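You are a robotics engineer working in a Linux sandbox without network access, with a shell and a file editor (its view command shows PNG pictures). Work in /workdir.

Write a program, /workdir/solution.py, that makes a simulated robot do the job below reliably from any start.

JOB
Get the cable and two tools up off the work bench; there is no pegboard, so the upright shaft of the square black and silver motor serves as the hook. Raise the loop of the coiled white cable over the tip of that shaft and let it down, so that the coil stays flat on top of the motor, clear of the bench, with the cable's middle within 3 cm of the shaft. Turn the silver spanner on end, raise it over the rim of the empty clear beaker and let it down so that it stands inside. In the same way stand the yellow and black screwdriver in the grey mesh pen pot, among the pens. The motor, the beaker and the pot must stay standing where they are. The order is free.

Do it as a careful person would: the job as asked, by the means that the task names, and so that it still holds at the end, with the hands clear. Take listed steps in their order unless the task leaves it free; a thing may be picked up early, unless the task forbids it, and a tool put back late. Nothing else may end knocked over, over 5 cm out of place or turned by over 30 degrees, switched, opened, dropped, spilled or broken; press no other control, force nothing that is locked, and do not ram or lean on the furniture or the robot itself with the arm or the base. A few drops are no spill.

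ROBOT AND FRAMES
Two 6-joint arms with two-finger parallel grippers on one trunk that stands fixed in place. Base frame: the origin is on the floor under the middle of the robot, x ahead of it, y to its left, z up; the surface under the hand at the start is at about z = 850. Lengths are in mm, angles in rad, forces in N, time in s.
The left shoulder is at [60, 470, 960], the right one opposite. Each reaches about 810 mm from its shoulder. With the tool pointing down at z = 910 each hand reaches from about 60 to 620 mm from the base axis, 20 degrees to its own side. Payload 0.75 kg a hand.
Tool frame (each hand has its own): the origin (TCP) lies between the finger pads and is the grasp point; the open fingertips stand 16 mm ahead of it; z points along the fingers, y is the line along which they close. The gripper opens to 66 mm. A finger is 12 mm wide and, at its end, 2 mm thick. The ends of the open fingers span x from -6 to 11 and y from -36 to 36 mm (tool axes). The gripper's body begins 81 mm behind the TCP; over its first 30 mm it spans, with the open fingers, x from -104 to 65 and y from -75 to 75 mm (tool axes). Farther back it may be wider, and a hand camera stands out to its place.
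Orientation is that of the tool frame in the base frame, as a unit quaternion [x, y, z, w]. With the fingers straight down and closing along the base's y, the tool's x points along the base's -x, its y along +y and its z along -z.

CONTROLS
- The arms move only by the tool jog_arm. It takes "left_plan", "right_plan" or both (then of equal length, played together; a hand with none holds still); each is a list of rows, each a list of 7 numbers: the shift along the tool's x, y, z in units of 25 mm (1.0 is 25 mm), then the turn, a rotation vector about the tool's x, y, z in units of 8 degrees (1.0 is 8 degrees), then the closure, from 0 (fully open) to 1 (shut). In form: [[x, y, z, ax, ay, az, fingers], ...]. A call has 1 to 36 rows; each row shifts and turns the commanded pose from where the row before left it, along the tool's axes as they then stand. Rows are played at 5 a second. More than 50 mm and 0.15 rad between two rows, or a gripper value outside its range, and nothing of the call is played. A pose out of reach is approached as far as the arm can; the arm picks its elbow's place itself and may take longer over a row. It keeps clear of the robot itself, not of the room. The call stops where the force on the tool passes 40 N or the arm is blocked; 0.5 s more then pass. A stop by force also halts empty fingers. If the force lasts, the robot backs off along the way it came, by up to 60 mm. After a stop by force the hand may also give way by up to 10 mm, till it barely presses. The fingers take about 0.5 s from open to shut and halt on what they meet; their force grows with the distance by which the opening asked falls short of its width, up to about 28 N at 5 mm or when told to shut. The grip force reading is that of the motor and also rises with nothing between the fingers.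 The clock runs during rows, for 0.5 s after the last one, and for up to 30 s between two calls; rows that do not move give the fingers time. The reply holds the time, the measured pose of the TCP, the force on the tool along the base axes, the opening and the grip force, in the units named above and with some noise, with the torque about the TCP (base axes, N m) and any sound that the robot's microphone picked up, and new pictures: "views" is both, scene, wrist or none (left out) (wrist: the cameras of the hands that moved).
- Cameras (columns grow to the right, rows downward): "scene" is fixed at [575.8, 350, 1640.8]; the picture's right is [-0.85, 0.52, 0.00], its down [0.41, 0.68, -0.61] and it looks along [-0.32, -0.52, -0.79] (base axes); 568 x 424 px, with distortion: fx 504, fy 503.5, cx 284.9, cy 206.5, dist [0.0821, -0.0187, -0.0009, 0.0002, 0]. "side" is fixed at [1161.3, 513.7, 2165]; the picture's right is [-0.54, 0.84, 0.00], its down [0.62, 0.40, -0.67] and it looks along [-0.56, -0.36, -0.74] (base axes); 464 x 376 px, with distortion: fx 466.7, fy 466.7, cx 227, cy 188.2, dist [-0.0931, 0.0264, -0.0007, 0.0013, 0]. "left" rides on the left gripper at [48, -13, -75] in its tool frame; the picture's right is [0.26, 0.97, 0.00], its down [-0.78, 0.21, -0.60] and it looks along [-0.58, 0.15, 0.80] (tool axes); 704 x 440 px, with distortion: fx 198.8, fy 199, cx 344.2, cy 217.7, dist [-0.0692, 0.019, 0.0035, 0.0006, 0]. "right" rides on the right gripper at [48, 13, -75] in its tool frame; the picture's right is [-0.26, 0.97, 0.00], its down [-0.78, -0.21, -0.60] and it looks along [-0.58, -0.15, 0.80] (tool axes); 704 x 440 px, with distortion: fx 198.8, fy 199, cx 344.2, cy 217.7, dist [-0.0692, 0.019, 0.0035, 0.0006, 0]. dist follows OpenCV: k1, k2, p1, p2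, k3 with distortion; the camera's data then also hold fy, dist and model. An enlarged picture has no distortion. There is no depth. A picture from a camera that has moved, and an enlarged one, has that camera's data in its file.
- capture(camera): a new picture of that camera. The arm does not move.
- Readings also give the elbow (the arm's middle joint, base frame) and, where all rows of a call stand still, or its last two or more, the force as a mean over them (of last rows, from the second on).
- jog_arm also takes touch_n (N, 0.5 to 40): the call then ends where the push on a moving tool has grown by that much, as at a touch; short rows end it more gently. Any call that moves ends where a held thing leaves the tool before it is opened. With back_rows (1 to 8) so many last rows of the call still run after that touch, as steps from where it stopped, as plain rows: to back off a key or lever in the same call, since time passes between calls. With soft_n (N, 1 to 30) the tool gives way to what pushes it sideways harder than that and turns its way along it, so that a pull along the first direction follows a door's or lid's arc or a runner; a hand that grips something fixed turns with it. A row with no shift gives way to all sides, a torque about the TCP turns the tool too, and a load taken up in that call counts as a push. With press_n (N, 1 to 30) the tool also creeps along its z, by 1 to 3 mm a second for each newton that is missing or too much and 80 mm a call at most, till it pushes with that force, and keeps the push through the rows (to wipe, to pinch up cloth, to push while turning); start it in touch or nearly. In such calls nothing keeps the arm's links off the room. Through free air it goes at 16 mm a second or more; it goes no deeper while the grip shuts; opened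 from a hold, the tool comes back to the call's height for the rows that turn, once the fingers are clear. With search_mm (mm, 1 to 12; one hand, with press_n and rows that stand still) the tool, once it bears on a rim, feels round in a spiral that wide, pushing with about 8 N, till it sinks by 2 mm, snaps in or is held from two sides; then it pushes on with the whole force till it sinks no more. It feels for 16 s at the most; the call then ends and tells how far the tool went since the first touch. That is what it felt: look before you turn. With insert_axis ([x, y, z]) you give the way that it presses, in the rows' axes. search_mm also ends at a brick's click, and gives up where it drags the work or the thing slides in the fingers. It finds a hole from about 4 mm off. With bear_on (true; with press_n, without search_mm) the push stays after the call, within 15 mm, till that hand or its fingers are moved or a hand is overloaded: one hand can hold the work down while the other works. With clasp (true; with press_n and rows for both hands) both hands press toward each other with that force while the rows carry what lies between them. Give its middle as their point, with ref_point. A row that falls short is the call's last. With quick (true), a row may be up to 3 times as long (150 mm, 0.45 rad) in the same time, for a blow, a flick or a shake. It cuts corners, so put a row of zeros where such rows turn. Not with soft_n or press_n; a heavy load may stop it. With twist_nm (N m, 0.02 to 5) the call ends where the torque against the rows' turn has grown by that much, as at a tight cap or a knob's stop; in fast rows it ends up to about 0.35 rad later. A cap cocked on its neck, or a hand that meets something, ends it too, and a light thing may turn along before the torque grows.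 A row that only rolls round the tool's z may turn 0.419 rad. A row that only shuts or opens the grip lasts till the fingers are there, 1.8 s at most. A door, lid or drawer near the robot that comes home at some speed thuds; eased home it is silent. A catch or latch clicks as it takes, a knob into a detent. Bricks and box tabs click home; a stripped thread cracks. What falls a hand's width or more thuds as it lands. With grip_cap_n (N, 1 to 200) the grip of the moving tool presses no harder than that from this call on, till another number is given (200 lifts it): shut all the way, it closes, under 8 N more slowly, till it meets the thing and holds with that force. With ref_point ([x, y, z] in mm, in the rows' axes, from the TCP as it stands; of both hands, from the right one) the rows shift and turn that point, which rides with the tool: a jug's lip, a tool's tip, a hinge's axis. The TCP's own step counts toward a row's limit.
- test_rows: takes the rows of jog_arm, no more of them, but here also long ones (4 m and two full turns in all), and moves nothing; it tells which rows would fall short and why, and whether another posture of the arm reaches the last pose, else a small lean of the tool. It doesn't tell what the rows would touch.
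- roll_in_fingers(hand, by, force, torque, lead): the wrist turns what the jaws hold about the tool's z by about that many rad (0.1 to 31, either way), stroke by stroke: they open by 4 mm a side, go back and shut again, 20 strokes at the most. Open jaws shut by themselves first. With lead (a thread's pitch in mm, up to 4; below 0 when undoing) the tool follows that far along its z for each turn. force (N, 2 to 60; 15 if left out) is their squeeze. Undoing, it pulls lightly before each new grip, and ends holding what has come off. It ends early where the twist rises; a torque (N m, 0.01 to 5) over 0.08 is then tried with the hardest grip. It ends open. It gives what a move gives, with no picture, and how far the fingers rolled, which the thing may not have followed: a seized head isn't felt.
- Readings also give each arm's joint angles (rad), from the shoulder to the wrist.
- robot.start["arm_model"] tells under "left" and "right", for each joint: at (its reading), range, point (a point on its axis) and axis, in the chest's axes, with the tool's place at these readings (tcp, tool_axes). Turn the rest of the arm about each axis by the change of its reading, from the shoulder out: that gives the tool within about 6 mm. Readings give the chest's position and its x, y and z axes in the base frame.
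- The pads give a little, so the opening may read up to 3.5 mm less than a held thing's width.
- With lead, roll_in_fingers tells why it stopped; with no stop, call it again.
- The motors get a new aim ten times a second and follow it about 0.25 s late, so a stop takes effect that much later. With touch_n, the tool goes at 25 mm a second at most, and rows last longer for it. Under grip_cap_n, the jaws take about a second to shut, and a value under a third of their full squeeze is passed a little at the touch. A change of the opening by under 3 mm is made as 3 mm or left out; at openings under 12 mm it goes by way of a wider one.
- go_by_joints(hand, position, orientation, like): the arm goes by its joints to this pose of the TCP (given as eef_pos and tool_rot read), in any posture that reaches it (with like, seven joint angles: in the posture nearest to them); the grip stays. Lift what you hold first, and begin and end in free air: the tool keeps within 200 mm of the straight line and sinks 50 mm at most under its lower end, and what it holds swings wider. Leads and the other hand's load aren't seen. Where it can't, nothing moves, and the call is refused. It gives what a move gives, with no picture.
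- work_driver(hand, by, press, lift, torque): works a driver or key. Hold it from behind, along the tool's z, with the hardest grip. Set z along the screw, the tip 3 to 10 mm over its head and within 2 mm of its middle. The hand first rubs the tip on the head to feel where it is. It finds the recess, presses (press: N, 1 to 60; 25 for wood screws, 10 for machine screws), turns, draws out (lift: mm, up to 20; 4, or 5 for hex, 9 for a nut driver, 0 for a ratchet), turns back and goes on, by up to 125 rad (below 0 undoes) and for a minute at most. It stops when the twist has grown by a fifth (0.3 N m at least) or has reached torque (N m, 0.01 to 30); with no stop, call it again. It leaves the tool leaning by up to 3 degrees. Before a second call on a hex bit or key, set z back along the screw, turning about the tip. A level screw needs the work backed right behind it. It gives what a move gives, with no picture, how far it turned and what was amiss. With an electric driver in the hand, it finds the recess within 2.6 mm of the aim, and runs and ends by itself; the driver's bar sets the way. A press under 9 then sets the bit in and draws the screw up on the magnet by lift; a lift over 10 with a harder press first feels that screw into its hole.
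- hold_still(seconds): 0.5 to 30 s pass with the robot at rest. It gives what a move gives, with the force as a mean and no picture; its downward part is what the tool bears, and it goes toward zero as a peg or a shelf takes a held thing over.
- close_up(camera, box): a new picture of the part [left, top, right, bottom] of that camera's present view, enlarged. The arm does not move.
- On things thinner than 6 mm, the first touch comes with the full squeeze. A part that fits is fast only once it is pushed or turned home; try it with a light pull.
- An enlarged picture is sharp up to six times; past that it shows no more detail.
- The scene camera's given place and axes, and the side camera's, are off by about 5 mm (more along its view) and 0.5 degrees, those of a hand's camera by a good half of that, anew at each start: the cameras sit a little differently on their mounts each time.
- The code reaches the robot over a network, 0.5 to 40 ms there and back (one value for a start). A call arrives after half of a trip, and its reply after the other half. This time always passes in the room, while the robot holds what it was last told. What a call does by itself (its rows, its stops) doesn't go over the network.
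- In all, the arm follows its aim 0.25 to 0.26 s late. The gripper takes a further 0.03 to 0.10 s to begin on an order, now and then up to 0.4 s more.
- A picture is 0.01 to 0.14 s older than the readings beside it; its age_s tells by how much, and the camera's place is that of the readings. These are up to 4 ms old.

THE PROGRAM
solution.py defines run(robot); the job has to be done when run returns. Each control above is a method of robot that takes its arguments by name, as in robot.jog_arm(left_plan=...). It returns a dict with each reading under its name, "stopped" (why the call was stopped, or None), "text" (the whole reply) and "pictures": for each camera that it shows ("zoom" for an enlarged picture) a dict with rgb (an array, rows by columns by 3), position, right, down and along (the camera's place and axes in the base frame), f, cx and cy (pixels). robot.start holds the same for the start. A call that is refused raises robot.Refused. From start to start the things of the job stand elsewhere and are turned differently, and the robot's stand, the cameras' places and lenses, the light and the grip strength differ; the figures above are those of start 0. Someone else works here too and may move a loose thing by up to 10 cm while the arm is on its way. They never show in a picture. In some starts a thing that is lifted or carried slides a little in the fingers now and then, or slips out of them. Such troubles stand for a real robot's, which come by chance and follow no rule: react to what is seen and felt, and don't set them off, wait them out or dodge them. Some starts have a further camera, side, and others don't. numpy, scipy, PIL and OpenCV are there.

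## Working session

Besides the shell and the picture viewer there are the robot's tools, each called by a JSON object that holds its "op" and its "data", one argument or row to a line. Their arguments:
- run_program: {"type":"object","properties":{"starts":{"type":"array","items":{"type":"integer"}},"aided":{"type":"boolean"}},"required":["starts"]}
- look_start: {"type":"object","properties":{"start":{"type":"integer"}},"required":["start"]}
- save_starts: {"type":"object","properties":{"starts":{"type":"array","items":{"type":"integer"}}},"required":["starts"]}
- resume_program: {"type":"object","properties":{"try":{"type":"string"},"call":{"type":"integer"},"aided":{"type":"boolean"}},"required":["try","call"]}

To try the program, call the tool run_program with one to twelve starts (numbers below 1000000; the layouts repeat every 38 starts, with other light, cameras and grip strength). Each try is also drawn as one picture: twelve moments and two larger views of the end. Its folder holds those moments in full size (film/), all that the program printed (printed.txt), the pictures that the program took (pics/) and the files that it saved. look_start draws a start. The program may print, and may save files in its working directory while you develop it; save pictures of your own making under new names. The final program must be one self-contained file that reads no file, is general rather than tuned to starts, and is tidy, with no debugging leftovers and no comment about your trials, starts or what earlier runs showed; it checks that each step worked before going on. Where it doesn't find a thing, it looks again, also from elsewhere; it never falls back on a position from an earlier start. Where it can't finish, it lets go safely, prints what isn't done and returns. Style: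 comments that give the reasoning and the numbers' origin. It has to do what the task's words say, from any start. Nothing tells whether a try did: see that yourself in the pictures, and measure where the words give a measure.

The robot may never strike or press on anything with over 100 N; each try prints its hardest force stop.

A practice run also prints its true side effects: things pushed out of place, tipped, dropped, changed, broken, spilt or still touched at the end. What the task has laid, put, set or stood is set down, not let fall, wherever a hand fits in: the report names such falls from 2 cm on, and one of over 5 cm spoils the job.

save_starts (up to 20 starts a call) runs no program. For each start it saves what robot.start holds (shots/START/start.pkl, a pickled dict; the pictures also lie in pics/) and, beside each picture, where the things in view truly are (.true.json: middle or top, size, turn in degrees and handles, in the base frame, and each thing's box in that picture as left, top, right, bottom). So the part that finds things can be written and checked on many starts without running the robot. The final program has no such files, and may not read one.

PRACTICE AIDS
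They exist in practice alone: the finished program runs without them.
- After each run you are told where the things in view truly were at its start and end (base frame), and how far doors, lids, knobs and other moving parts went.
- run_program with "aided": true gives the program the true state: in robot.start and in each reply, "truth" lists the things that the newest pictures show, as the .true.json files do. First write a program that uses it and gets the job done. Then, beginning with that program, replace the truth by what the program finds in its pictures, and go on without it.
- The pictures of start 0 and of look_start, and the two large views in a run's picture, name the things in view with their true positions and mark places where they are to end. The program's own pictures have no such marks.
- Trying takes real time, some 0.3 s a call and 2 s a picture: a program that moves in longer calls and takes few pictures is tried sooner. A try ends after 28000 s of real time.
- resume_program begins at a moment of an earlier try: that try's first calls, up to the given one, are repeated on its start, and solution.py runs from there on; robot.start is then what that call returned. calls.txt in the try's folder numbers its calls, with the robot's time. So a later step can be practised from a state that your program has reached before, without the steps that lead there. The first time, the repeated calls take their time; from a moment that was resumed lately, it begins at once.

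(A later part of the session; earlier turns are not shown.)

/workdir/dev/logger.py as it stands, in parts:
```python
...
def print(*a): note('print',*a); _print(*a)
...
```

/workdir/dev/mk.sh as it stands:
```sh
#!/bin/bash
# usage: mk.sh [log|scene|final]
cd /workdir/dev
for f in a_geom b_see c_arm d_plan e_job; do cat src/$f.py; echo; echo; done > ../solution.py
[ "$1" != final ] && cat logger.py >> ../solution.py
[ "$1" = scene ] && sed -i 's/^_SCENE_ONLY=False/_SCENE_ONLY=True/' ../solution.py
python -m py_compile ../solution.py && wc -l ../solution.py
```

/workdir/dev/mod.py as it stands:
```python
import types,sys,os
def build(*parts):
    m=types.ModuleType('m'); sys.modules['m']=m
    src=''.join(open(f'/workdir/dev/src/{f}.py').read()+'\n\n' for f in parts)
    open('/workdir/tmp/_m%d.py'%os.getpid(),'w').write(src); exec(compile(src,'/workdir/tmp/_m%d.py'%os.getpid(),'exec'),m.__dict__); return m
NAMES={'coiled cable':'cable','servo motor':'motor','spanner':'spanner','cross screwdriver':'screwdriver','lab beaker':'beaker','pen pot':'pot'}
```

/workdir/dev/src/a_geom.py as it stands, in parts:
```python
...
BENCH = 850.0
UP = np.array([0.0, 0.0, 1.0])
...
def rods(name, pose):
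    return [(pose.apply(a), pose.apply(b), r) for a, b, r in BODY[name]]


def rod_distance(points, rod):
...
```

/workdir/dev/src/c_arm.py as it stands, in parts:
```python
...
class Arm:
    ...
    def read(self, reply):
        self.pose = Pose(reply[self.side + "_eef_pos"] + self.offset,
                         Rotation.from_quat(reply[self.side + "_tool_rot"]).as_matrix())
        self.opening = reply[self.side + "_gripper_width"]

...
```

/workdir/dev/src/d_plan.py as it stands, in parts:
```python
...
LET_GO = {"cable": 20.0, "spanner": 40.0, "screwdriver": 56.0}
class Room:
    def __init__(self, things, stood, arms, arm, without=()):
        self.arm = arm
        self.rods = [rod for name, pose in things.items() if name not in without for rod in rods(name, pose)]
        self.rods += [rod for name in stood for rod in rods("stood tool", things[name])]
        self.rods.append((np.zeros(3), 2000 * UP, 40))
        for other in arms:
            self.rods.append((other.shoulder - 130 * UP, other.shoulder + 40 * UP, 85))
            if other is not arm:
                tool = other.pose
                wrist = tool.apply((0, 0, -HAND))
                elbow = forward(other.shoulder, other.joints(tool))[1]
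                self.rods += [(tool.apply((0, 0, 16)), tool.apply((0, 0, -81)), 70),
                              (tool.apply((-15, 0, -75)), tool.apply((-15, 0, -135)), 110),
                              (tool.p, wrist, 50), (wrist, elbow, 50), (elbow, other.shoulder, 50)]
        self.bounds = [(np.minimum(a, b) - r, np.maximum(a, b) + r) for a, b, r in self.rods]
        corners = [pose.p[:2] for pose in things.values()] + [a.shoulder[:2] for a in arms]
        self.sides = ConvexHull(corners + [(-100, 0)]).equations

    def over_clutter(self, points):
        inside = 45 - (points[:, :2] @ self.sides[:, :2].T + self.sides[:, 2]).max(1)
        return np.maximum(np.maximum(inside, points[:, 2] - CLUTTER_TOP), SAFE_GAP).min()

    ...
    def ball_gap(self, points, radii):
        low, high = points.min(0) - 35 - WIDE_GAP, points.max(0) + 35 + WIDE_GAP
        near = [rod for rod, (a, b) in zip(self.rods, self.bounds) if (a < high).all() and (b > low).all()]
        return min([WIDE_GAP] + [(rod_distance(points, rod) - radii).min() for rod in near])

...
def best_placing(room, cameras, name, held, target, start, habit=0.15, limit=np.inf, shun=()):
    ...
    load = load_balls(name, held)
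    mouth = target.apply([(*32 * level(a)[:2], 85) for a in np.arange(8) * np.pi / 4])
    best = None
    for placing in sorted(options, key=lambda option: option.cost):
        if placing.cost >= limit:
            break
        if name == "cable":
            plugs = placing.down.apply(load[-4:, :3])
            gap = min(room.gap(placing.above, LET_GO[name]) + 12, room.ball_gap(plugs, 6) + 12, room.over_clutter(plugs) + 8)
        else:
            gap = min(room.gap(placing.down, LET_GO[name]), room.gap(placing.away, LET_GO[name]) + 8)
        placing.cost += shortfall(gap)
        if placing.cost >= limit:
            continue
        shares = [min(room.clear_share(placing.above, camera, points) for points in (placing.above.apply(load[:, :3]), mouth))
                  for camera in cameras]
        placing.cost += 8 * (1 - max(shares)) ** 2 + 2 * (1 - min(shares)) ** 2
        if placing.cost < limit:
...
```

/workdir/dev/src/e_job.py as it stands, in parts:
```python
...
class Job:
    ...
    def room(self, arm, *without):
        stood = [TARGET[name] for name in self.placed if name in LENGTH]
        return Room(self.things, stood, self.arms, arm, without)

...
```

```bash
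cd /workdir/dev; python plantest.py 2 'range(38)' psc > ../tmp/p2.txt;  python plantest.py 2 'range(38)' pcs > ../tmp/p3.txt; cat > /tmp/pt.py <<'E'
import re,sys,numpy as np
for f in sys.argv[1:]:
    t=open(f).read(); print(f,[l[:3]+x for l in t.split('\n') for x in re.findall(r'\w+ FAIL \w+|PARK \w+',l)])
    for n in('ca','sp','sc'):
        A=np.array([[float(v) for v in m] for m in re.findall(n+r' \w c *([\d.]+) g *(-?\d+)/ *(-?\d+)/ *(-?\d+) s([\d.]+)',t)])
        print('  ',n,'cost mean %.1f max %.1f'%(A[:,0].mean(),A[:,0].max()),'pick gap',np.sort(A[:,1])[:8],'way',np.sort(A[:,2])[:3],'down',np.sort(A[:,3])[:8],'slack',np.sort(A[:,4])[:4])
E
python /tmp/pt.py ../tmp/p[123].txt
```

```text
../tmp/p1.txt ['32 spanner FAIL grasp']
   ca cost mean 1.7 max 3.6 pick gap [23. 23. 24. 26. 26. 26. 27. 28.] way [25. 26. 26.] down [0. 0. 0. 0. 0. 0. 0. 0.] slack [0.2  0.22 0.28 0.29]
   sp cost mean 1.9 max 5.2 pick gap [11. 13. 13. 14. 15. 17. 17. 17.] way [32. 32. 32.] down [ 9.  9.  9.  9. 14. 14. 14. 14.] slack [0.26 0.27 0.31 0.33]
   sc cost mean 3.2 max 7.0 pick gap [8. 8. 8. 8. 8. 8. 8. 8.] way [28. 28. 29.] down [ 6.  9.  9. 10. 10. 11. 11. 11.] slack [0.11 0.24 0.25 0.26]
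../tmp/p2.txt []
   ca cost mean 2.0 max 7.0 pick gap [ 9. 10. 11. 12. 18. 19. 20. 23.] way [-13. -11.  -6.] down [-37. -28. -21. -20. -11.  -9.  -8.   0.] slack [0.18 0.2  0.25 0.27]
   sp cost mean 1.9 max 5.2 pick gap [13. 13. 14. 15. 15. 17. 17. 17.] way [32. 32. 32.] down [ 9.  9.  9. 14. 14. 14. 14. 14.] slack [0.26 0.27 0.31 0.4 ]
   sc cost mean 3.2 max 7.0 pick gap [8. 8. 8. 8. 8. 8. 8. 8.] way [28. 28. 29.] down [ 6.  9. 10. 10. 11. 11. 11. 11.] slack [0.11 0.19 0.24 0.25]
../tmp/p3.txt []
   ca cost mean 1.8 max 3.8 pick gap [23. 23. 26. 27. 28. 28. 29. 31.] way [-23. -19. -13.] down [-36. -14.  -8.  -2.  -1.   0.   0.   0.] slack [0.18 0.2  0.21 0.24]
   sp cost mean 1.9 max 5.2 pick gap [13. 13. 14. 15. 15. 17. 17. 17.] way [32. 32. 32.] down [ 9.  9.  9. 14. 14. 14. 14. 14.] slack [0.26 0.27 0.31 0.4 ]
   sc cost mean 3.2 max 7.0 pick gap [8. 8. 8. 8. 8. 8. 8. 8.] way [28. 28. 29.] down [ 6.  9.  9. 10. 10. 11. 11. 11.] slack [0.11 0.24 0.25 0.26]
```

```bash
cd /workdir/dev; cat > ed.py <<'E'
def sub(f,a,b,n=1):
    s=open(f'/workdir/dev/src/{f}.py').read(); assert s.count(a)>=1,(f,a); open(f'/workdir/dev/src/{f}.py','w').write(s.replace(a,b) if n==0 else s.replace(a,b,n))
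def between(f,a,b,new):
    s=open(f'/workdir/dev/src/{f}.py').read(); i=s.index(a); j=s.index(b,i) if b else len(s); open(f'/workdir/dev/src/{f}.py','w').write(s[:i]+new+s[j:])
E
python - <<'E'
from ed import *
sub('d_plan','''        self.arm = arm
''','''        self.arm, self.things = arm, things
''')
sub('d_plan','''            gap = min(room.gap(placing.above, LET_GO[name]) + 12, room.ball_gap(plugs, 6) + 12, room.over_clutter(plugs) + 8)
''','''            under = plugs * (1, 1, 0) + (BENCH + 10) * UP
            crowding = min([np.inf] + [rod_distance(under, rod).min() for other, pose in room.things.items()
                                       if other not in ("cable", "motor") for rod in rods(other, pose)])
            placing.cost += (max(80 - crowding, 0) / 30) ** 2
            gap = min(room.gap(placing.above, LET_GO[name]) + 12, room.over_clutter(plugs) + 8, crowding)
''')
E
./mk.sh log; python plantest.py 2 'range(38)' cps > ../tmp/p1.txt; python /tmp/pt.py ../tmp/p1.txt; grep '^32' ../tmp/p1.txt
```

```text
1280 ../solution.py
../tmp/p1.txt []
   ca cost mean 1.1 max 2.9 pick gap [23. 23. 24. 24. 26. 26. 28. 28.] way [21. 26. 28.] down [0. 0. 0. 0. 0. 0. 0. 0.] slack [0.2  0.22 0.28 0.31]
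   sp cost mean 1.9 max 5.4 pick gap [10. 11. 13. 14. 14. 15. 17. 17.] way [32. 32. 32.] down [ 8.  9.  9.  9. 14. 14. 14. 14.] slack [0.26 0.27 0.31 0.4 ]
   sc cost mean 3.2 max 7.0 pick gap [8. 8. 8. 8. 8. 8. 8. 8.] way [28. 28. 29.] down [ 6.  9.  9. 10. 10. 11. 11. 11.] slack [0.11 0.24 0.25 0.26]
32 ca r c 2.5 g35/28/ 0 s0.45 | sp r c 5.4 g14/32/ 8 s0.42 | sc l c 4.8 g17/31/12 s0.58 motor/side 0.7 beaker/side 0.1
```

{"op": "run_program", "data": {
  "starts": [2,14,32,34,4,12,10,22,26,36,5,31],
  "aided": true
}}

```text
start 2: the program ran to its end; ended at 377 s after 218 calls; force stops 0; side effects: none; picture: runs/011_start2/film.png
truly, at the start (base frame, mm): coiled cable middle [386.0, 88.0, 857.0], turned -90.0 degrees; servo motor middle [410.0, -33.0, 897.0], turned -134.0 degrees; spanner middle [363.0, -218.0, 854.0], turned 79.0 degrees; beaker top [534.0, -168.0, 854.0], turned -95.0 degrees; cross screwdriver middle [348.0, 276.0, 865.0], turned -131.0 degrees; pen pot top [494.0, 149.0, 854.0], turned 110.0 degrees; ballpoint pen middle [466.0, 154.0, 924.0], turned 110.0 degrees; ballpoint pen middle [504.0, 123.0, 924.0], turned 110.0 degrees; ballpoint pen middle [512.0, 171.0, 924.0], turned 110.0 degrees; lab beaker middle [534.0, -166.0, 897.0], turned -95.0 degrees; pen pot middle [494.0, 149.0, 899.0], turned 110.0 degrees; turntable switch middle [572.0, -230.0, 905.0], turned to -25.0 degrees (shut -25.0, open 25.0); blue ball middle [602.0, 212.0, 882.0], turned -90.0 degrees; wooden ball middle [602.0, 136.0, 879.0], turned -90.0 degrees; red ball middle [602.0, 288.0, 884.0], turned -90.0 degrees; speed dial middle [578.0, -380.0, 910.0], turned to -50.0 degrees (shut -50.0, open 50.0)
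truly, at the end (base frame, mm): coiled cable middle [417.0, -50.0, 927.0], turned -59.0 degrees; servo motor middle [410.0, -33.0, 897.0], turned -134.0 degrees; spanner middle [541.0, -154.0, 931.0], turned 74.0 degrees; beaker top [534.0, -168.0, 854.0], turned -95.0 degrees; cross screwdriver middle [515.0, 125.0, 955.0], turned 133.0 degrees; pen pot top [494.0, 149.0, 854.0], turned 110.0 degrees; ballpoint pen middle [466.0, 154.0, 924.0], turned 110.0 degrees; hex key middle [410.0, -463.0, 853.0], turned -90.0 degrees; jar lid middle [340.0, 630.0, 949.0], turned -90.0 degrees; ballpoint pen middle [512.0, 171.0, 924.0], turned 111.0 degrees; ballpoint pen middle [503.0, 122.0, 924.0], turned 110.0 degrees; pen pot middle [494.0, 149.0, 899.0], turned 110.0 degrees; bead jar middle [340.0, 630.0, 901.0], turned -90.0 degrees; lab beaker middle [534.0, -166.0, 897.0], turned -95.0 degrees; turntable switch middle [572.0, -230.0, 905.0], turned to -25.0 degrees (shut -25.0, open 25.0); speed dial middle [578.0, -380.0, 910.0], turned to -50.0 degrees (shut -50.0, open 50.0)
truly, parts that move: turntable switch turns from -25 (shut) to 25 (open) degrees: -25 at the start, -25 to -25 on the way, -25 at the end; speed dial turns from -50 (shut) to 50 (open) degrees: -50 at the start, -50 to -50 on the way, -50 at the end; reset button slides from 0 (shut) to 4 (open) mm: -0 at the start, -0 to -0 on the way, -0 at the end; roll timer switch turns from -25 (shut) to 25 (open) degrees: -25 at the start, -25 to -25 on the way, -25 at the end; grey bench drawer slides from 0 (shut) to 330 (open) mm: 0 at the start, 0 to 0 on the way, 0 at the end; bench scale tare button slides from 0 (shut) to 2 (open) mm: -0 at the start, -0 to -0 on the way, -0 at the end; turntable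 platter turns from 0 (shut) to 360 (open) degrees: 0 at the start, 0 to 0 on the way, 0 at the end; touch meter switch turns from -25 (shut) to 25 (open) degrees: 25 at the start, 25 to 25 on the way, 25 at the end
Setback: the right arm was stopped in row 36 (right hand): the held thing left the tool; the commanded pose is now the measured one.
Setback: the hand cannot bring it there.
Setback: the screwdriver is no longer under the hand.
The cable is in its place at the motor.
The spanner is in its place at the beaker.
The screwdriver is in its place at the pot.

start 14: the program ran to its end; ended at 225 s after 117 calls; force stops 0; side effects: none; picture: runs/011_start14/film.png
truly, at the start (base frame, mm): coiled cable middle [292.0, 12.0, 857.0], turned -90.0 degrees; servo motor middle [550.0, 59.0, 897.0], turned 22.0 degrees; spanner middle [291.0, -158.0, 854.0], turned 166.0 degrees; beaker top [458.0, -157.0, 854.0], turned 141.0 degrees; cross screwdriver middle [289.0, 219.0, 865.0], turned 95.0 degrees; pen pot top [425.0, 245.0, 854.0], turned -174.0 degrees; ballpoint pen middle [413.0, 220.0, 924.0], turned -174.0 degrees; ballpoint pen middle [408.0, 268.0, 924.0], turned -173.0 degrees; ballpoint pen middle [453.0, 248.0, 924.0], turned -174.0 degrees; pen pot middle [425.0, 245.0, 899.0], turned -174.0 degrees; lab beaker middle [459.0, -158.0, 897.0], turned 141.0 degrees; blue ball middle [552.0, 254.0, 882.0], turned -90.0 degrees; wooden ball middle [552.0, 178.0, 879.0], turned -90.0 degrees; red ball middle [552.0, 330.0, 884.0], turned -90.0 degrees; ball tray middle [590.0, 254.0, 863.0], turned -90.0 degrees; turntable switch middle [522.0, -180.0, 905.0], turned to -25.0 degrees (shut -25.0, open 25.0)
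truly, at the end (base frame, mm): coiled cable middle [548.0, 52.0, 927.0], turned -119.0 degrees; servo motor middle [550.0, 59.0, 897.0], turned 22.0 degrees; spanner middle [469.0, -173.0, 929.0], turned -61.0 degrees; beaker top [458.0, -157.0, 854.0], turned 140.0 degrees; cross screwdriver middle [447.0, 224.0, 956.0], turned 129.0 degrees; pen pot top [425.0, 245.0, 854.0], turned -174.0 degrees; ballpoint pen middle [408.0, 268.0, 924.0], turned -173.0 degrees; ballpoint pen middle [413.0, 220.0, 924.0], turned -174.0 degrees; ballpoint pen middle [453.0, 248.0, 924.0], turned -174.0 degrees; hex key middle [360.0, -421.0, 853.0], turned -90.0 degrees; pen pot middle [425.0, 245.0, 899.0], turned -174.0 degrees; lab beaker middle [460.0, -158.0, 897.0], turned 140.0 degrees; speed dial middle [528.0, -330.0, 910.0], turned to -50.0 degrees (shut -50.0, open 50.0); turntable switch middle [522.0, -180.0, 905.0], turned to -25.0 degrees (shut -25.0, open 25.0); jar lid middle [290.0, 680.0, 949.0], turned -90.0 degrees; red ball middle [552.0, 330.0, 884.0], turned -90.0 degrees
truly, parts that move: turntable switch turns from -25 (shut) to 25 (open) degrees: -25 at the start, -25 to -25 on the way, -25 at the end; roll timer switch turns from -25 (shut) to 25 (open) degrees: -25 at the start, -25 to -25 on the way, -25 at the end; reset button slides from 0 (shut) to 4 (open) mm: -0 at the start, -0 to -0 on the way, -0 at the end; speed dial turns from -50 (shut) to 50 (open) degrees: -50 at the start, -50 to -50 on the way, -50 at the end; touch meter switch turns from -25 (shut) to 25 (open) degrees: 25 at the start, 25 to 25 on the way, 25 at the end; grey bench drawer slides from 0 (shut) to 330 (open) mm: 0 at the start, 0 to 0 on the way, 0 at the end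; bench scale tare button slides from 0 (shut) to 2 (open) mm: -0 at the start, -0 to -0 on the way, -0 at the end; turntable platter turns from 0 (shut) to 360 (open) degrees: 0 at the start, 0 to 0 on the way, 0 at the end
The cable is in its place at the motor.
The spanner is in its place at the beaker.
The screwdriver is in its place at the pot.

start 32: the program ran to its end; ended at 390 s after 255 calls; force stops 1, the hardest at 40 N; side effects: none; picture: runs/011_start32/film.png
truly, at the start (base frame, mm): coiled cable middle [293.0, -15.0, 857.0], turned -90.0 degrees; servo motor middle [402.0, -121.0, 897.0], turned 36.0 degrees; spanner middle [307.0, -223.0, 854.0], turned 97.0 degrees; beaker top [398.0, -278.0, 854.0], turned -82.0 degrees; cross screwdriver middle [304.0, 196.0, 865.0], turned 176.0 degrees; pen pot top [417.0, 9.0, 854.0], turned 2.0 degrees; ballpoint pen middle [389.0, 8.0, 924.0], turned 2.0 degrees; ballpoint pen middle [430.0, 34.0, 924.0], turned 2.0 degrees; ballpoint pen middle [432.0, -15.0, 924.0], turned 3.0 degrees; pen pot middle [417.0, 9.0, 899.0], turned 2.0 degrees; lab beaker middle [398.0, -276.0, 897.0], turned -82.0 degrees; wooden ball middle [512.0, 99.0, 879.0], turned -90.0 degrees; blue ball middle [512.0, 175.0, 882.0], turned -90.0 degrees; turntable switch middle [522.0, -230.0, 905.0], turned to -25.0 degrees (shut -25.0, open 25.0); red ball middle [512.0, 251.0, 884.0], turned -90.0 degrees; ball tray middle [550.0, 175.0, 863.0], turned -90.0 degrees
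truly, at the end (base frame, mm): coiled cable middle [399.0, -131.0, 927.0], turned -111.0 degrees; servo motor middle [402.0, -121.0, 897.0], turned 36.0 degrees; spanner middle [310.0, -213.0, 854.0], turned 98.0 degrees; cross screwdriver middle [400.0, -18.0, 956.0], turned 59.0 degrees; pen pot top [417.0, 9.0, 854.0], turned 2.0 degrees; lab beaker middle [389.0, -268.0, 897.0], turned -79.0 degrees; hex key middle [320.0, -500.0, 853.0], turned -90.0 degrees; jar lid middle [290.0, 630.0, 949.0], turned -90.0 degrees; red ball middle [512.0, 251.0, 884.0], turned -90.0 degrees; bead jar middle [290.0, 630.0, 901.0], turned -90.0 degrees; ballpoint pen middle [389.0, 8.0, 924.0], turned 2.0 degrees; turntable switch middle [522.0, -230.0, 905.0], turned to -25.0 degrees (shut -25.0, open 25.0); ballpoint pen middle [430.0, 34.0, 924.0], turned 2.0 degrees; speed dial middle [528.0, -380.0, 910.0], turned to -50.0 degrees (shut -50.0, open 50.0); bench scale tare button middle [514.0, 395.0, 869.0], slid to -0.0 (shut 0.0, open 2.0); blue ball middle [512.0, 175.0, 882.0], turned -90.0 degrees
truly, parts that move: turntable switch turns from -25 (shut) to 25 (open) degrees: -25 at the start, -25 to -25 on the way, -25 at the end; speed dial turns from -50 (shut) to 50 (open) degrees: -50 at the start, -50 to -50 on the way, -50 at the end; bench scale tare button slides from 0 (shut) to 2 (open) mm: -0 at the start, -0 to -0 on the way, -0 at the end; roll timer switch turns from -25 (shut) to 25 (open) degrees: -25 at the start, -25 to -25 on the way, -25 at the end; grey bench drawer slides from 0 (shut) to 330 (open) mm: 0 at the start, 0 to 0 on the way, 0 at the end; reset button slides from 0 (shut) to 4 (open) mm: -0 at the start, -0 to -0 on the way, -0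 at the end; turntable platter turns from 0 (shut) to 360 (open) degrees: 0 at the start, 0 to 0 on the way, 0 at the end
Setback: the right arm was stopped in row 5 (right hand): the force on the tool passed its limit at 40 N (the readings are from after the stop); the commanded pose is now the measured one.
Setback: the fingers did not close on the spanner.
Setback: the hand cannot bring it there.
Setback: no hand can take it from where it lies.
Setback: no hand can take it from where it lies.
Setback: no hand can take it from where it lies.
Setback: no hand can take it from where it lies.
Setback: no hand can take it from where it lies.
Setback: no hand can take it from where it lies.
Setback: no hand can take it from where it lies.
The cable is in its place at the motor.
Not done: the spanner is not at the beaker.
The screwdriver is in its place at the pot.

start 34: the program ran to its end; ended at 276 s after 145 calls; force stops 0; side effects: none; picture: runs/011_start34/film.png
truly, at the start (base frame, mm): coiled cable middle [271.0, -85.0, 857.0], turned -90.0 degrees; servo motor middle [384.0, -88.0, 897.0], turned -176.0 degrees; spanner middle [344.0, -265.0, 854.0], turned -114.0 degrees; beaker top [386.0, -448.0, 854.0], turned 115.0 degrees; cross screwdriver middle [275.0, 178.0, 865.0], turned -78.0 degrees; pen pot top [483.0, -65.0, 854.0], turned 104.0 degrees; ballpoint pen middle [456.0, -57.0, 924.0], turned 103.0 degrees; ballpoint pen middle [503.0, -46.0, 924.0], turned 104.0 degrees; wooden ball middle [482.0, 49.0, 879.0], turned -90.0 degrees; ballpoint pen middle [490.0, -93.0, 924.0], turned 104.0 degrees; pen pot middle [483.0, -65.0, 899.0], turned 104.0 degrees; blue ball middle [482.0, 125.0, 882.0], turned -90.0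 degrees; red ball middle [482.0, 201.0, 884.0], turned -90.0 degrees; ball tray middle [520.0, 125.0, 863.0], turned -90.0 degrees; steel ball middle [558.0, 125.0, 874.0], turned -90.0 degrees; turntable switch middle [522.0, -280.0, 905.0], turned to -25.0 degrees (shut -25.0, open 25.0)
truly, at the end (base frame, mm): coiled cable middle [375.0, -88.0, 927.0], turned -150.0 degrees; servo motor middle [384.0, -88.0, 897.0], turned -176.0 degrees; spanner middle [398.0, -464.0, 929.0], turned -55.0 degrees; beaker top [385.0, -448.0, 854.0], turned 115.0 degrees; cross screwdriver middle [515.0, -66.0, 954.0], turned 177.0 degrees; pen pot top [483.0, -65.0, 854.0], turned 104.0 degrees; lab beaker middle [386.0, -450.0, 897.0], turned 115.0 degrees; jar lid middle [290.0, 580.0, 949.0], turned -90.0 degrees; bead jar middle [290.0, 580.0, 901.0], turned -90.0 degrees; hex key middle [290.0, -550.0, 853.0], turned -90.0 degrees; red ball middle [482.0, 201.0, 884.0], turned -90.0 degrees; turntable switch middle [522.0, -280.0, 905.0], turned to -25.0 degrees (shut -25.0, open 25.0); ballpoint pen middle [490.0, -92.0, 924.0], turned 104.0 degrees; blue ball middle [482.0, 125.0, 882.0], turned -90.0 degrees; bench scale tare button middle [514.0, 345.0, 869.0], slid to -0.0 (shut 0.0, open 2.0); chequered calibration board middle [420.0, 580.0, 913.0], turned -90.0 degrees
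truly, parts that move: turntable switch turns from -25 (shut) to 25 (open) degrees: -25 at the start, -25 to -25 on the way, -25 at the end; speed dial turns from -50 (shut) to 50 (open) degrees: -50 at the start, -50 to -50 on the way, -50 at the end; bench scale tare button slides from 0 (shut) to 2 (open) mm: -0 at the start, -0 to -0 on the way, -0 at the end; grey bench drawer slides from 0 (shut) to 330 (open) mm: 0 at the start, 0 to 0 on the way, 0 at the end; reset button slides from 0 (shut) to 4 (open) mm: -0 at the start, -0 to -0 on the way, -0 at the end; roll timer switch turns from -25 (shut) to 25 (open) degrees: -25 at the start, -25 to -25 on the way, -25 at the end; touch meter switch turns from -25 (shut) to 25 (open) degrees: 25 at the start, 25 to 25 on the way, 25 at the end; turntable platter turns from 0 (shut) to 360 (open) degrees: 0 at the start, 0 to 0 on the way, 0 at the end
Setback: the fingers did not close on the cable.
The cable is in its place at the motor.
The spanner is in its place at the beaker.
The screwdriver is in its place at the pot.

start 4: the program ran to its end; ended at 353 s after 200 calls; force stops 0; side effects: none; picture: runs/011_start4/film.png
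truly, at the start (base frame, mm): coiled cable middle [321.0, -82.0, 857.0], turned -90.0 degrees; servo motor middle [416.0, -63.0, 897.0], turned -176.0 degrees; spanner middle [367.0, -288.0, 854.0], turned -128.0 degrees; beaker top [497.0, -345.0, 854.0], turned -72.0 degrees; cross screwdriver middle [420.0, 138.0, 865.0], turned -141.0 degrees; pen pot top [531.0, -54.0, 854.0], turned 98.0 degrees; ballpoint pen middle [505.0, -43.0, 924.0], turned 98.0 degrees; ballpoint pen middle [535.0, -82.0, 924.0], turned 98.0 degrees; ballpoint pen middle [553.0, -37.0, 924.0], turned 98.0 degrees; pen pot middle [531.0, -54.0, 899.0], turned 98.0 degrees; wooden ball middle [567.0, 49.0, 879.0], turned -90.0 degrees; blue ball middle [567.0, 125.0, 882.0], turned -90.0 degrees; lab beaker middle [496.0, -343.0, 897.0], turned -72.0 degrees; red ball middle [567.0, 201.0, 884.0], turned -90.0 degrees; ball tray middle [605.0, 125.0, 863.0], turned -90.0 degrees; turntable switch middle [572.0, -280.0, 905.0], turned to -25.0 degrees (shut -25.0, open 25.0)
truly, at the end (base frame, mm): coiled cable middle [417.0, -70.0, 927.0], turned -91.0 degrees; servo motor middle [416.0, -63.0, 897.0], turned -176.0 degrees; spanner middle [513.0, -353.0, 929.0], turned 154.0 degrees; beaker top [496.0, -345.0, 854.0], turned -72.0 degrees; cross screwdriver middle [526.0, -90.0, 954.0], turned 90.0 degrees; pen pot top [531.0, -58.0, 854.0], turned 102.0 degrees; jar lid middle [340.0, 580.0, 949.0], turned -90.0 degrees; bead jar middle [340.0, 580.0, 901.0], turned -90.0 degrees; lab beaker middle [496.0, -343.0, 897.0], turned -72.0 degrees; hex key middle [375.0, -550.0, 853.0], turned -90.0 degrees; chequered calibration board middle [470.0, 580.0, 913.0], turned -90.0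 degrees; turntable switch middle [572.0, -280.0, 905.0], turned to -25.0 degrees (shut -25.0, open 25.0)
truly, parts that move: turntable switch turns from -25 (shut) to 25 (open) degrees: -25 at the start, -25 to -25 on the way, -25 at the end; speed dial turns from -50 (shut) to 50 (open) degrees: -50 at the start, -50 to -50 on the way, -50 at the end; grey bench drawer slides from 0 (shut) to 330 (open) mm: 0 at the start, 0 to 0 on the way, 0 at the end; roll timer switch turns from -25 (shut) to 25 (open) degrees: -25 at the start, -25 to -25 on the way, -25 at the end; touch meter switch turns from -25 (shut) to 25 (open) degrees: 25 at the start, 25 to 25 on the way, 25 at the end; reset button slides from 0 (shut) to 4 (open) mm: -0 at the start, -0 to -0 on the way, -0 at the end; bench scale tare button slides from 0 (shut) to 2 (open) mm: -0 at the start, -0 to -0 on the way, -0 at the end; turntable platter turns from 0 (shut) to 360 (open) degrees: 0 at the start, 0 to 0 on the way, 0 at the end
Setback: the fingers did not close on the spanner.
Setback: the right arm was stopped in row 9 (right hand): the held thing left the tool; the commanded pose is now the measured one.
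Setback: the right arm was stopped in row 8 (right hand): the held thing left the tool; the commanded pose is now the measured one.
The cable is in its place at the motor.
The spanner is in its place at the beaker.
The screwdriver is in its place at the pot.

start 12: the program ran to its end; ended at 260 s after 146 calls; force stops 0; side effects: none; picture: runs/011_start12/film.png
truly, at the start (base frame, mm): coiled cable middle [247.0, -74.0, 857.0], turned -90.0 degrees; servo motor middle [345.0, -101.0, 897.0], turned -142.0 degrees; spanner middle [333.0, -312.0, 854.0], turned -88.0 degrees; beaker top [437.0, -234.0, 854.0], turned -124.0 degrees; cross screwdriver middle [312.0, 211.0, 865.0], turned -30.0 degrees; pen pot top [390.0, 43.0, 854.0], turned -135.0 degrees; ballpoint pen middle [363.0, 50.0, 924.0], turned -135.0 degrees; ballpoint pen middle [397.0, 16.0, 924.0], turned -136.0 degrees; ballpoint pen middle [410.0, 63.0, 924.0], turned -135.0 degrees; pen pot middle [390.0, 43.0, 899.0], turned -135.0 degrees; wooden ball middle [500.0, 99.0, 879.0], turned -90.0 degrees; blue ball middle [500.0, 175.0, 882.0], turned -90.0 degrees; lab beaker middle [438.0, -233.0, 897.0], turned -124.0 degrees; red ball middle [500.0, 251.0, 884.0], turned -90.0 degrees; ball tray middle [538.0, 175.0, 863.0], turned -90.0 degrees; turntable switch middle [522.0, -230.0, 905.0], turned to -25.0 degrees (shut -25.0, open 25.0)
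truly, at the end (base frame, mm): coiled cable middle [336.0, -101.0, 927.0], turned -152.0 degrees; servo motor middle [345.0, -101.0, 897.0], turned -142.0 degrees; spanner middle [437.0, -215.0, 930.0], turned 89.0 degrees; cross screwdriver middle [363.0, 25.0, 954.0], turned 33.0 degrees; pen pot top [390.0, 43.0, 854.0], turned -135.0 degrees; lab beaker middle [438.0, -233.0, 897.0], turned -124.0 degrees; hex key middle [308.0, -500.0, 853.0], turned -90.0 degrees; ballpoint pen middle [363.0, 41.0, 923.0], turned -136.0 degrees; ballpoint pen middle [383.0, 49.0, 914.0], turned -162.0 degrees; jar lid middle [290.0, 630.0, 949.0], turned -90.0 degrees; red ball middle [500.0, 251.0, 884.0], turned -90.0 degrees; pen pot middle [390.0, 43.0, 899.0], turned -135.0 degrees; ballpoint pen middle [398.0, 16.0, 924.0], turned -135.0 degrees; turntable switch middle [522.0, -230.0, 905.0], turned to -25.0 degrees (shut -25.0, open 25.0); speed dial middle [528.0, -380.0, 910.0], turned to -50.0 degrees (shut -50.0, open 50.0); blue ball middle [500.0, 175.0, 882.0], turned -90.0 degrees
truly, parts that move: turntable switch turns from -25 (shut) to 25 (open) degrees: -25 at the start, -25 to -25 on the way, -25 at the end; speed dial turns from -50 (shut) to 50 (open) degrees: -50 at the start, -50 to -50 on the way, -50 at the end; grey bench drawer slides from 0 (shut) to 330 (open) mm: 0 at the start, 0 to 0 on the way, 0 at the end; roll timer switch turns from -25 (shut) to 25 (open) degrees: -25 at the start, -25 to -25 on the way, -25 at the end; reset button slides from 0 (shut) to 4 (open) mm: -0 at the start, -0 to -0 on the way, -0 at the end; turntable platter turns from 0 (shut) to 360 (open) degrees: 0 at the start, 0 to 0 on the way, 0 at the end; touch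 meter switch turns from -25 (shut) to 25 (open) degrees: 25 at the start, 25 to 25 on the way, 25 at the end; bench scale tare button slides from 0 (shut) to 2 (open) mm: -0 at the start, -0 to -0 on the way, -0 at the end
Setback: the fingers did not close on the spanner.
The cable is in its place at the motor.
The spanner is in its place at the beaker.
The screwdriver is in its place at the pot.

start 10: the program ran to its end; ended at 320 s after 167 calls; force stops 0; side effects: none; picture: runs/011_start10/film.png
truly, at the start (base frame, mm): coiled cable middle [251.0, -50.0, 857.0], turned -90.0 degrees; servo motor middle [479.0, -109.0, 897.0], turned -80.0 degrees; spanner middle [304.0, -268.0, 854.0], turned -95.0 degrees; beaker top [388.0, -207.0, 854.0], turned -84.0 degrees; cross screwdriver middle [280.0, 304.0, 865.0], turned -124.0 degrees; pen pot top [378.0, 98.0, 854.0], turned -9.0 degrees; lab beaker middle [388.0, -205.0, 897.0], turned -84.0 degrees; ballpoint pen middle [350.0, 102.0, 924.0], turned -9.0 degrees; turntable switch middle [522.0, -230.0, 905.0], turned to -25.0 degrees (shut -25.0, open 25.0); ballpoint pen middle [388.0, 72.0, 924.0], turned -8.0 degrees; ballpoint pen middle [396.0, 120.0, 924.0], turned -9.0 degrees; pen pot middle [378.0, 98.0, 899.0], turned -9.0 degrees; speed dial middle [528.0, -380.0, 910.0], turned to -50.0 degrees (shut -50.0, open 50.0); reset button middle [630.0, -115.0, 899.0], slid to -0.0 (shut 0.0, open 4.0); wooden ball middle [517.0, 99.0, 879.0], turned -90.0 degrees; blue ball middle [517.0, 175.0, 882.0], turned -90.0 degrees
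truly, at the end (base frame, mm): coiled cable middle [475.0, -100.0, 927.0], turned 131.0 degrees; servo motor middle [479.0, -109.0, 897.0], turned -80.0 degrees; spanner middle [407.0, -209.0, 930.0], turned -13.0 degrees; beaker top [388.0, -207.0, 854.0], turned -84.0 degrees; cross screwdriver middle [407.0, 112.0, 954.0], turned -144.0 degrees; pen pot top [378.0, 98.0, 854.0], turned -9.0 degrees; lab beaker middle [387.0, -205.0, 897.0], turned -84.0 degrees; ballpoint pen middle [350.0, 102.0, 924.0], turned -9.0 degrees; ballpoint pen middle [361.0, 111.0, 921.0], turned -14.0 degrees; ballpoint pen middle [399.0, 89.0, 920.0], turned 10.0 degrees; hex key middle [325.0, -500.0, 853.0], turned -90.0 degrees; pen pot middle [378.0, 98.0, 899.0], turned -9.0 degrees; jar lid middle [290.0, 630.0, 949.0], turned -90.0 degrees; turntable switch middle [522.0, -230.0, 905.0], turned to -25.0 degrees (shut -25.0, open 25.0); speed dial middle [528.0, -380.0, 910.0], turned to -50.0 degrees (shut -50.0, open 50.0); red ball middle [517.0, 251.0, 884.0], turned -90.0 degrees
truly, parts that move: turntable switch turns from -25 (shut) to 25 (open) degrees: -25 at the start, -25 to -25 on the way, -25 at the end; speed dial turns from -50 (shut) to 50 (open) degrees: -50 at the start, -50 to -50 on the way, -50 at the end; reset button slides from 0 (shut) to 4 (open) mm: -0 at the start, -0 to -0 on the way, -0 at the end; turntable platter turns from 0 (shut) to 360 (open) degrees: 0 at the start, 0 to 0 on the way, 0 at the end; roll timer switch turns from -25 (shut) to 25 (open) degrees: -25 at the start, -25 to -25 on the way, -25 at the end; grey bench drawer slides from 0 (shut) to 330 (open) mm: 0 at the start, 0 to 0 on the way, 0 at the end; touch meter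 switch turns from -25 (shut) to 25 (open) degrees: 25 at the start, 25 to 25 on the way, 25 at the end; bench scale tare button slides from 0 (shut) to 2 (open) mm: -0 at the start, -0 to -0 on the way, -0 at the end
Setback: the hand cannot bring it there.
The cable is in its place at the motor.
The spanner is in its place at the beaker.
The screwdriver is in its place at the pot.

start 22: the program ran to its end; ended at 274 s after 155 calls; force stops 0; side effects: none; picture: runs/011_start22/film.png
truly, at the start (base frame, mm): coiled cable middle [348.0, -60.0, 857.0], turned -90.0 degrees; servo motor middle [533.0, 21.0, 897.0], turned 82.0 degrees; spanner middle [281.0, -264.0, 854.0], turned 30.0 degrees; cross screwdriver middle [358.0, 333.0, 865.0], turned -88.0 degrees; pen pot top [350.0, 72.0, 854.0], turned -44.0 degrees; ballpoint pen middle [330.0, 92.0, 924.0], turned -44.0 degrees; ballpoint pen middle [377.0, 79.0, 924.0], turned -45.0 degrees; ballpoint pen middle [343.0, 45.0, 924.0], turned -44.0 degrees; pen pot middle [350.0, 72.0, 899.0], turned -44.0 degrees; lab beaker middle [476.0, -168.0, 897.0], turned 120.0 degrees; wooden ball middle [552.0, 143.0, 879.0], turned -90.0 degrees; blue ball middle [552.0, 219.0, 882.0], turned -90.0 degrees; turntable switch middle [522.0, -230.0, 905.0], turned to -25.0 degrees (shut -25.0, open 25.0); red ball middle [552.0, 295.0, 884.0], turned -90.0 degrees; ball tray middle [590.0, 219.0, 863.0], turned -90.0 degrees; grey bench drawer middle [421.0, 236.0, 724.0], slid to 0.0 (shut 0.0, open 330.0)
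truly, at the end (base frame, mm): coiled cable middle [526.0, 14.0, 927.0], turned -123.0 degrees; servo motor middle [533.0, 21.0, 897.0], turned 82.0 degrees; spanner middle [484.0, -184.0, 929.0], turned -62.0 degrees; beaker top [475.0, -166.0, 854.0], turned 120.0 degrees; cross screwdriver middle [365.0, 44.0, 953.0], turned 126.0 degrees; pen pot top [350.0, 72.0, 854.0], turned -44.0 degrees; ballpoint pen middle [328.0, 96.0, 924.0], turned -41.0 degrees; hex key middle [360.0, -456.0, 853.0], turned -90.0 degrees; ballpoint pen middle [377.0, 79.0, 924.0], turned -45.0 degrees; ballpoint pen middle [342.0, 46.0, 924.0], turned -44.0 degrees; pen pot middle [350.0, 72.0, 899.0], turned -44.0 degrees; jar lid middle [290.0, 630.0, 949.0], turned -90.0 degrees; lab beaker middle [476.0, -167.0, 897.0], turned 120.0 degrees; turntable switch middle [522.0, -230.0, 905.0], turned to -25.0 degrees (shut -25.0, open 25.0); speed dial middle [528.0, -380.0, 910.0], turned to -50.0 degrees (shut -50.0, open 50.0); bead jar middle [290.0, 630.0, 901.0], turned -90.0 degrees
truly, parts that move: turntable switch turns from -25 (shut) to 25 (open) degrees: -25 at the start, -25 to -25 on the way, -25 at the end; grey bench drawer slides from 0 (shut) to 330 (open) mm: 0 at the start, 0 to 0 on the way, 0 at the end; roll timer switch turns from -25 (shut) to 25 (open) degrees: -25 at the start, -25 to -25 on the way, -25 at the end; reset button slides from 0 (shut) to 4 (open) mm: -0 at the start, -0 to -0 on the way, -0 at the end; speed dial turns from -50 (shut) to 50 (open) degrees: -50 at the start, -50 to -50 on the way, -50 at the end; bench scale tare button slides from 0 (shut) to 2 (open) mm: -0 at the start, -0 to -0 on the way, -0 at the end; turntable platter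 turns from 0 (shut) to 360 (open) degrees: 0 at the start, 0 to 0 on the way, 0 at the end; touch meter switch turns from -25 (shut) to 25 (open) degrees: 25 at the start, 25 to 25 on the way, 25 at the end
Setback: the fingers did not close on the cable.
The cable is in its place at the motor.
The spanner is in its place at the beaker.
The screwdriver is in its place at the pot.

start 26: the program ran to its end; ended at 273 s after 154 calls; force stops 1, the hardest at 49 N; side effects: none; picture: runs/011_start26/film.png
truly, at the start (base frame, mm): coiled cable middle [290.0, -78.0, 857.0], turned -90.0 degrees; servo motor middle [516.0, -38.0, 897.0], turned 85.0 degrees; spanner middle [316.0, -291.0, 854.0], turned -88.0 degrees; beaker top [407.0, -219.0, 854.0], turned -162.0 degrees; cross screwdriver middle [309.0, 114.0, 865.0], turned -108.0 degrees; pen pot top [435.0, 103.0, 854.0], turned -95.0 degrees; ballpoint pen middle [410.0, 91.0, 924.0], turned -94.0 degrees; lab beaker middle [409.0, -218.0, 897.0], turned -162.0 degrees; ballpoint pen middle [437.0, 131.0, 924.0], turned -95.0 degrees; ballpoint pen middle [458.0, 87.0, 924.0], turned -95.0 degrees; pen pot middle [435.0, 103.0, 899.0], turned -95.0 degrees; turntable switch middle [522.0, -280.0, 905.0], turned to -25.0 degrees (shut -25.0, open 25.0); speed dial middle [528.0, -430.0, 910.0], turned to -50.0 degrees (shut -50.0, open 50.0); wooden ball middle [552.0, 92.0, 879.0], turned -90.0 degrees; blue ball middle [552.0, 168.0, 882.0], turned -90.0 degrees; reset button middle [630.0, -165.0, 899.0], slid to -0.0 (shut 0.0, open 4.0)
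truly, at the end (base frame, mm): coiled cable middle [512.0, -34.0, 927.0], turned -166.0 degrees; servo motor middle [516.0, -38.0, 897.0], turned 85.0 degrees; spanner middle [422.0, -230.0, 930.0], turned -40.0 degrees; beaker top [407.0, -219.0, 854.0], turned -162.0 degrees; cross screwdriver middle [465.0, 114.0, 954.0], turned -172.0 degrees; pen pot top [435.0, 103.0, 854.0], turned -95.0 degrees; lab beaker middle [409.0, -218.0, 897.0], turned -162.0 degrees; jar lid middle [290.0, 580.0, 949.0], turned -90.0 degrees; ballpoint pen middle [434.0, 130.0, 924.0], turned -95.0 degrees; ballpoint pen middle [411.0, 89.0, 924.0], turned -94.0 degrees; bead jar middle [290.0, 580.0, 901.0], turned -90.0 degrees; hex key middle [360.0, -507.0, 853.0], turned -90.0 degrees; pen pot middle [435.0, 103.0, 899.0], turned -95.0 degrees; ballpoint pen middle [456.0, 85.0, 924.0], turned -95.0 degrees; turntable switch middle [522.0, -280.0, 905.0], turned to -25.0 degrees (shut -25.0, open 25.0); bench scale tare button middle [514.0, 345.0, 869.0], slid to -0.0 (shut 0.0, open 2.0)
truly, parts that move: turntable switch turns from -25 (shut) to 25 (open) degrees: -25 at the start, -25 to -25 on the way, -25 at the end; speed dial turns from -50 (shut) to 50 (open) degrees: -50 at the start, -50 to -50 on the way, -50 at the end; reset button slides from 0 (shut) to 4 (open) mm: -0 at the start, -0 to -0 on the way, -0 at the end; roll timer switch turns from -25 (shut) to 25 (open) degrees: -25 at the start, -25 to -25 on the way, -25 at the end; bench scale tare button slides from 0 (shut) to 2 (open) mm: -0 at the start, -0 to -0 on the way, -0 at the end; touch meter switch turns from -25 (shut) to 25 (open) degrees: 25 at the start, 25 to 25 on the way, 25 at the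 end; turntable platter turns from 0 (shut) to 360 (open) degrees: 0 at the start, 0 to 0 on the way, 0 at the end
Setback: the right arm was stopped in row 8 (right hand): the held thing left the tool; the commanded pose is now the measured one.
The cable is in its place at the motor.
The spanner is in its place at the beaker.
The screwdriver is in its place at the pot.

start 36: the program ran to its end; ended at 394 s after 216 calls; force stops 0; side effects: none; picture: runs/011_start36/film.png
truly, at the start (base frame, mm): coiled cable middle [256.0, -76.0, 857.0], turned -90.0 degrees; servo motor middle [384.0, -52.0, 897.0], turned -23.0 degrees; spanner middle [296.0, -283.0, 854.0], turned 68.0 degrees; beaker top [410.0, -244.0, 854.0], turned -48.0 degrees; cross screwdriver middle [277.0, 242.0, 865.0], turned 124.0 degrees; pen pot top [381.0, 79.0, 854.0], turned -81.0 degrees; ballpoint pen middle [359.0, 61.0, 924.0], turned -81.0 degrees; ballpoint pen middle [377.0, 107.0, 924.0], turned -81.0 degrees; ballpoint pen middle [407.0, 68.0, 924.0], turned -82.0 degrees; pen pot middle [381.0, 79.0, 899.0], turned -81.0 degrees; lab beaker middle [409.0, -243.0, 897.0], turned -48.0 degrees; turntable switch middle [522.0, -230.0, 905.0], turned to -25.0 degrees (shut -25.0, open 25.0); wooden ball middle [513.0, 99.0, 879.0], turned -90.0 degrees; blue ball middle [513.0, 175.0, 882.0], turned -90.0 degrees; speed dial middle [528.0, -380.0, 910.0], turned to -50.0 degrees (shut -50.0, open 50.0); red ball middle [513.0, 251.0, 884.0], turned -90.0 degrees
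truly, at the end (base frame, mm): coiled cable middle [385.0, -63.0, 927.0], turned -79.0 degrees; servo motor middle [384.0, -52.0, 897.0], turned -23.0 degrees; spanner middle [422.0, -260.0, 930.0], turned -54.0 degrees; beaker top [410.0, -244.0, 854.0], turned -48.0 degrees; cross screwdriver middle [405.0, 103.0, 952.0], turned -131.0 degrees; pen pot top [381.0, 79.0, 854.0], turned -81.0 degrees; lab beaker middle [409.0, -243.0, 897.0], turned -48.0 degrees; ballpoint pen middle [376.0, 106.0, 924.0], turned -82.0 degrees; ballpoint pen middle [364.0, 58.0, 924.0], turned -81.0 degrees; hex key middle [321.0, -500.0, 853.0], turned -90.0 degrees; ballpoint pen middle [407.0, 68.0, 924.0], turned -75.0 degrees; pen pot middle [381.0, 79.0, 899.0], turned -81.0 degrees; jar lid middle [290.0, 630.0, 949.0], turned -90.0 degrees; red ball middle [513.0, 251.0, 884.0], turned -90.0 degrees; turntable switch middle [522.0, -230.0, 905.0], turned to -25.0 degrees (shut -25.0, open 25.0); speed dial middle [528.0, -380.0, 910.0], turned to -50.0 degrees (shut -50.0, open 50.0)
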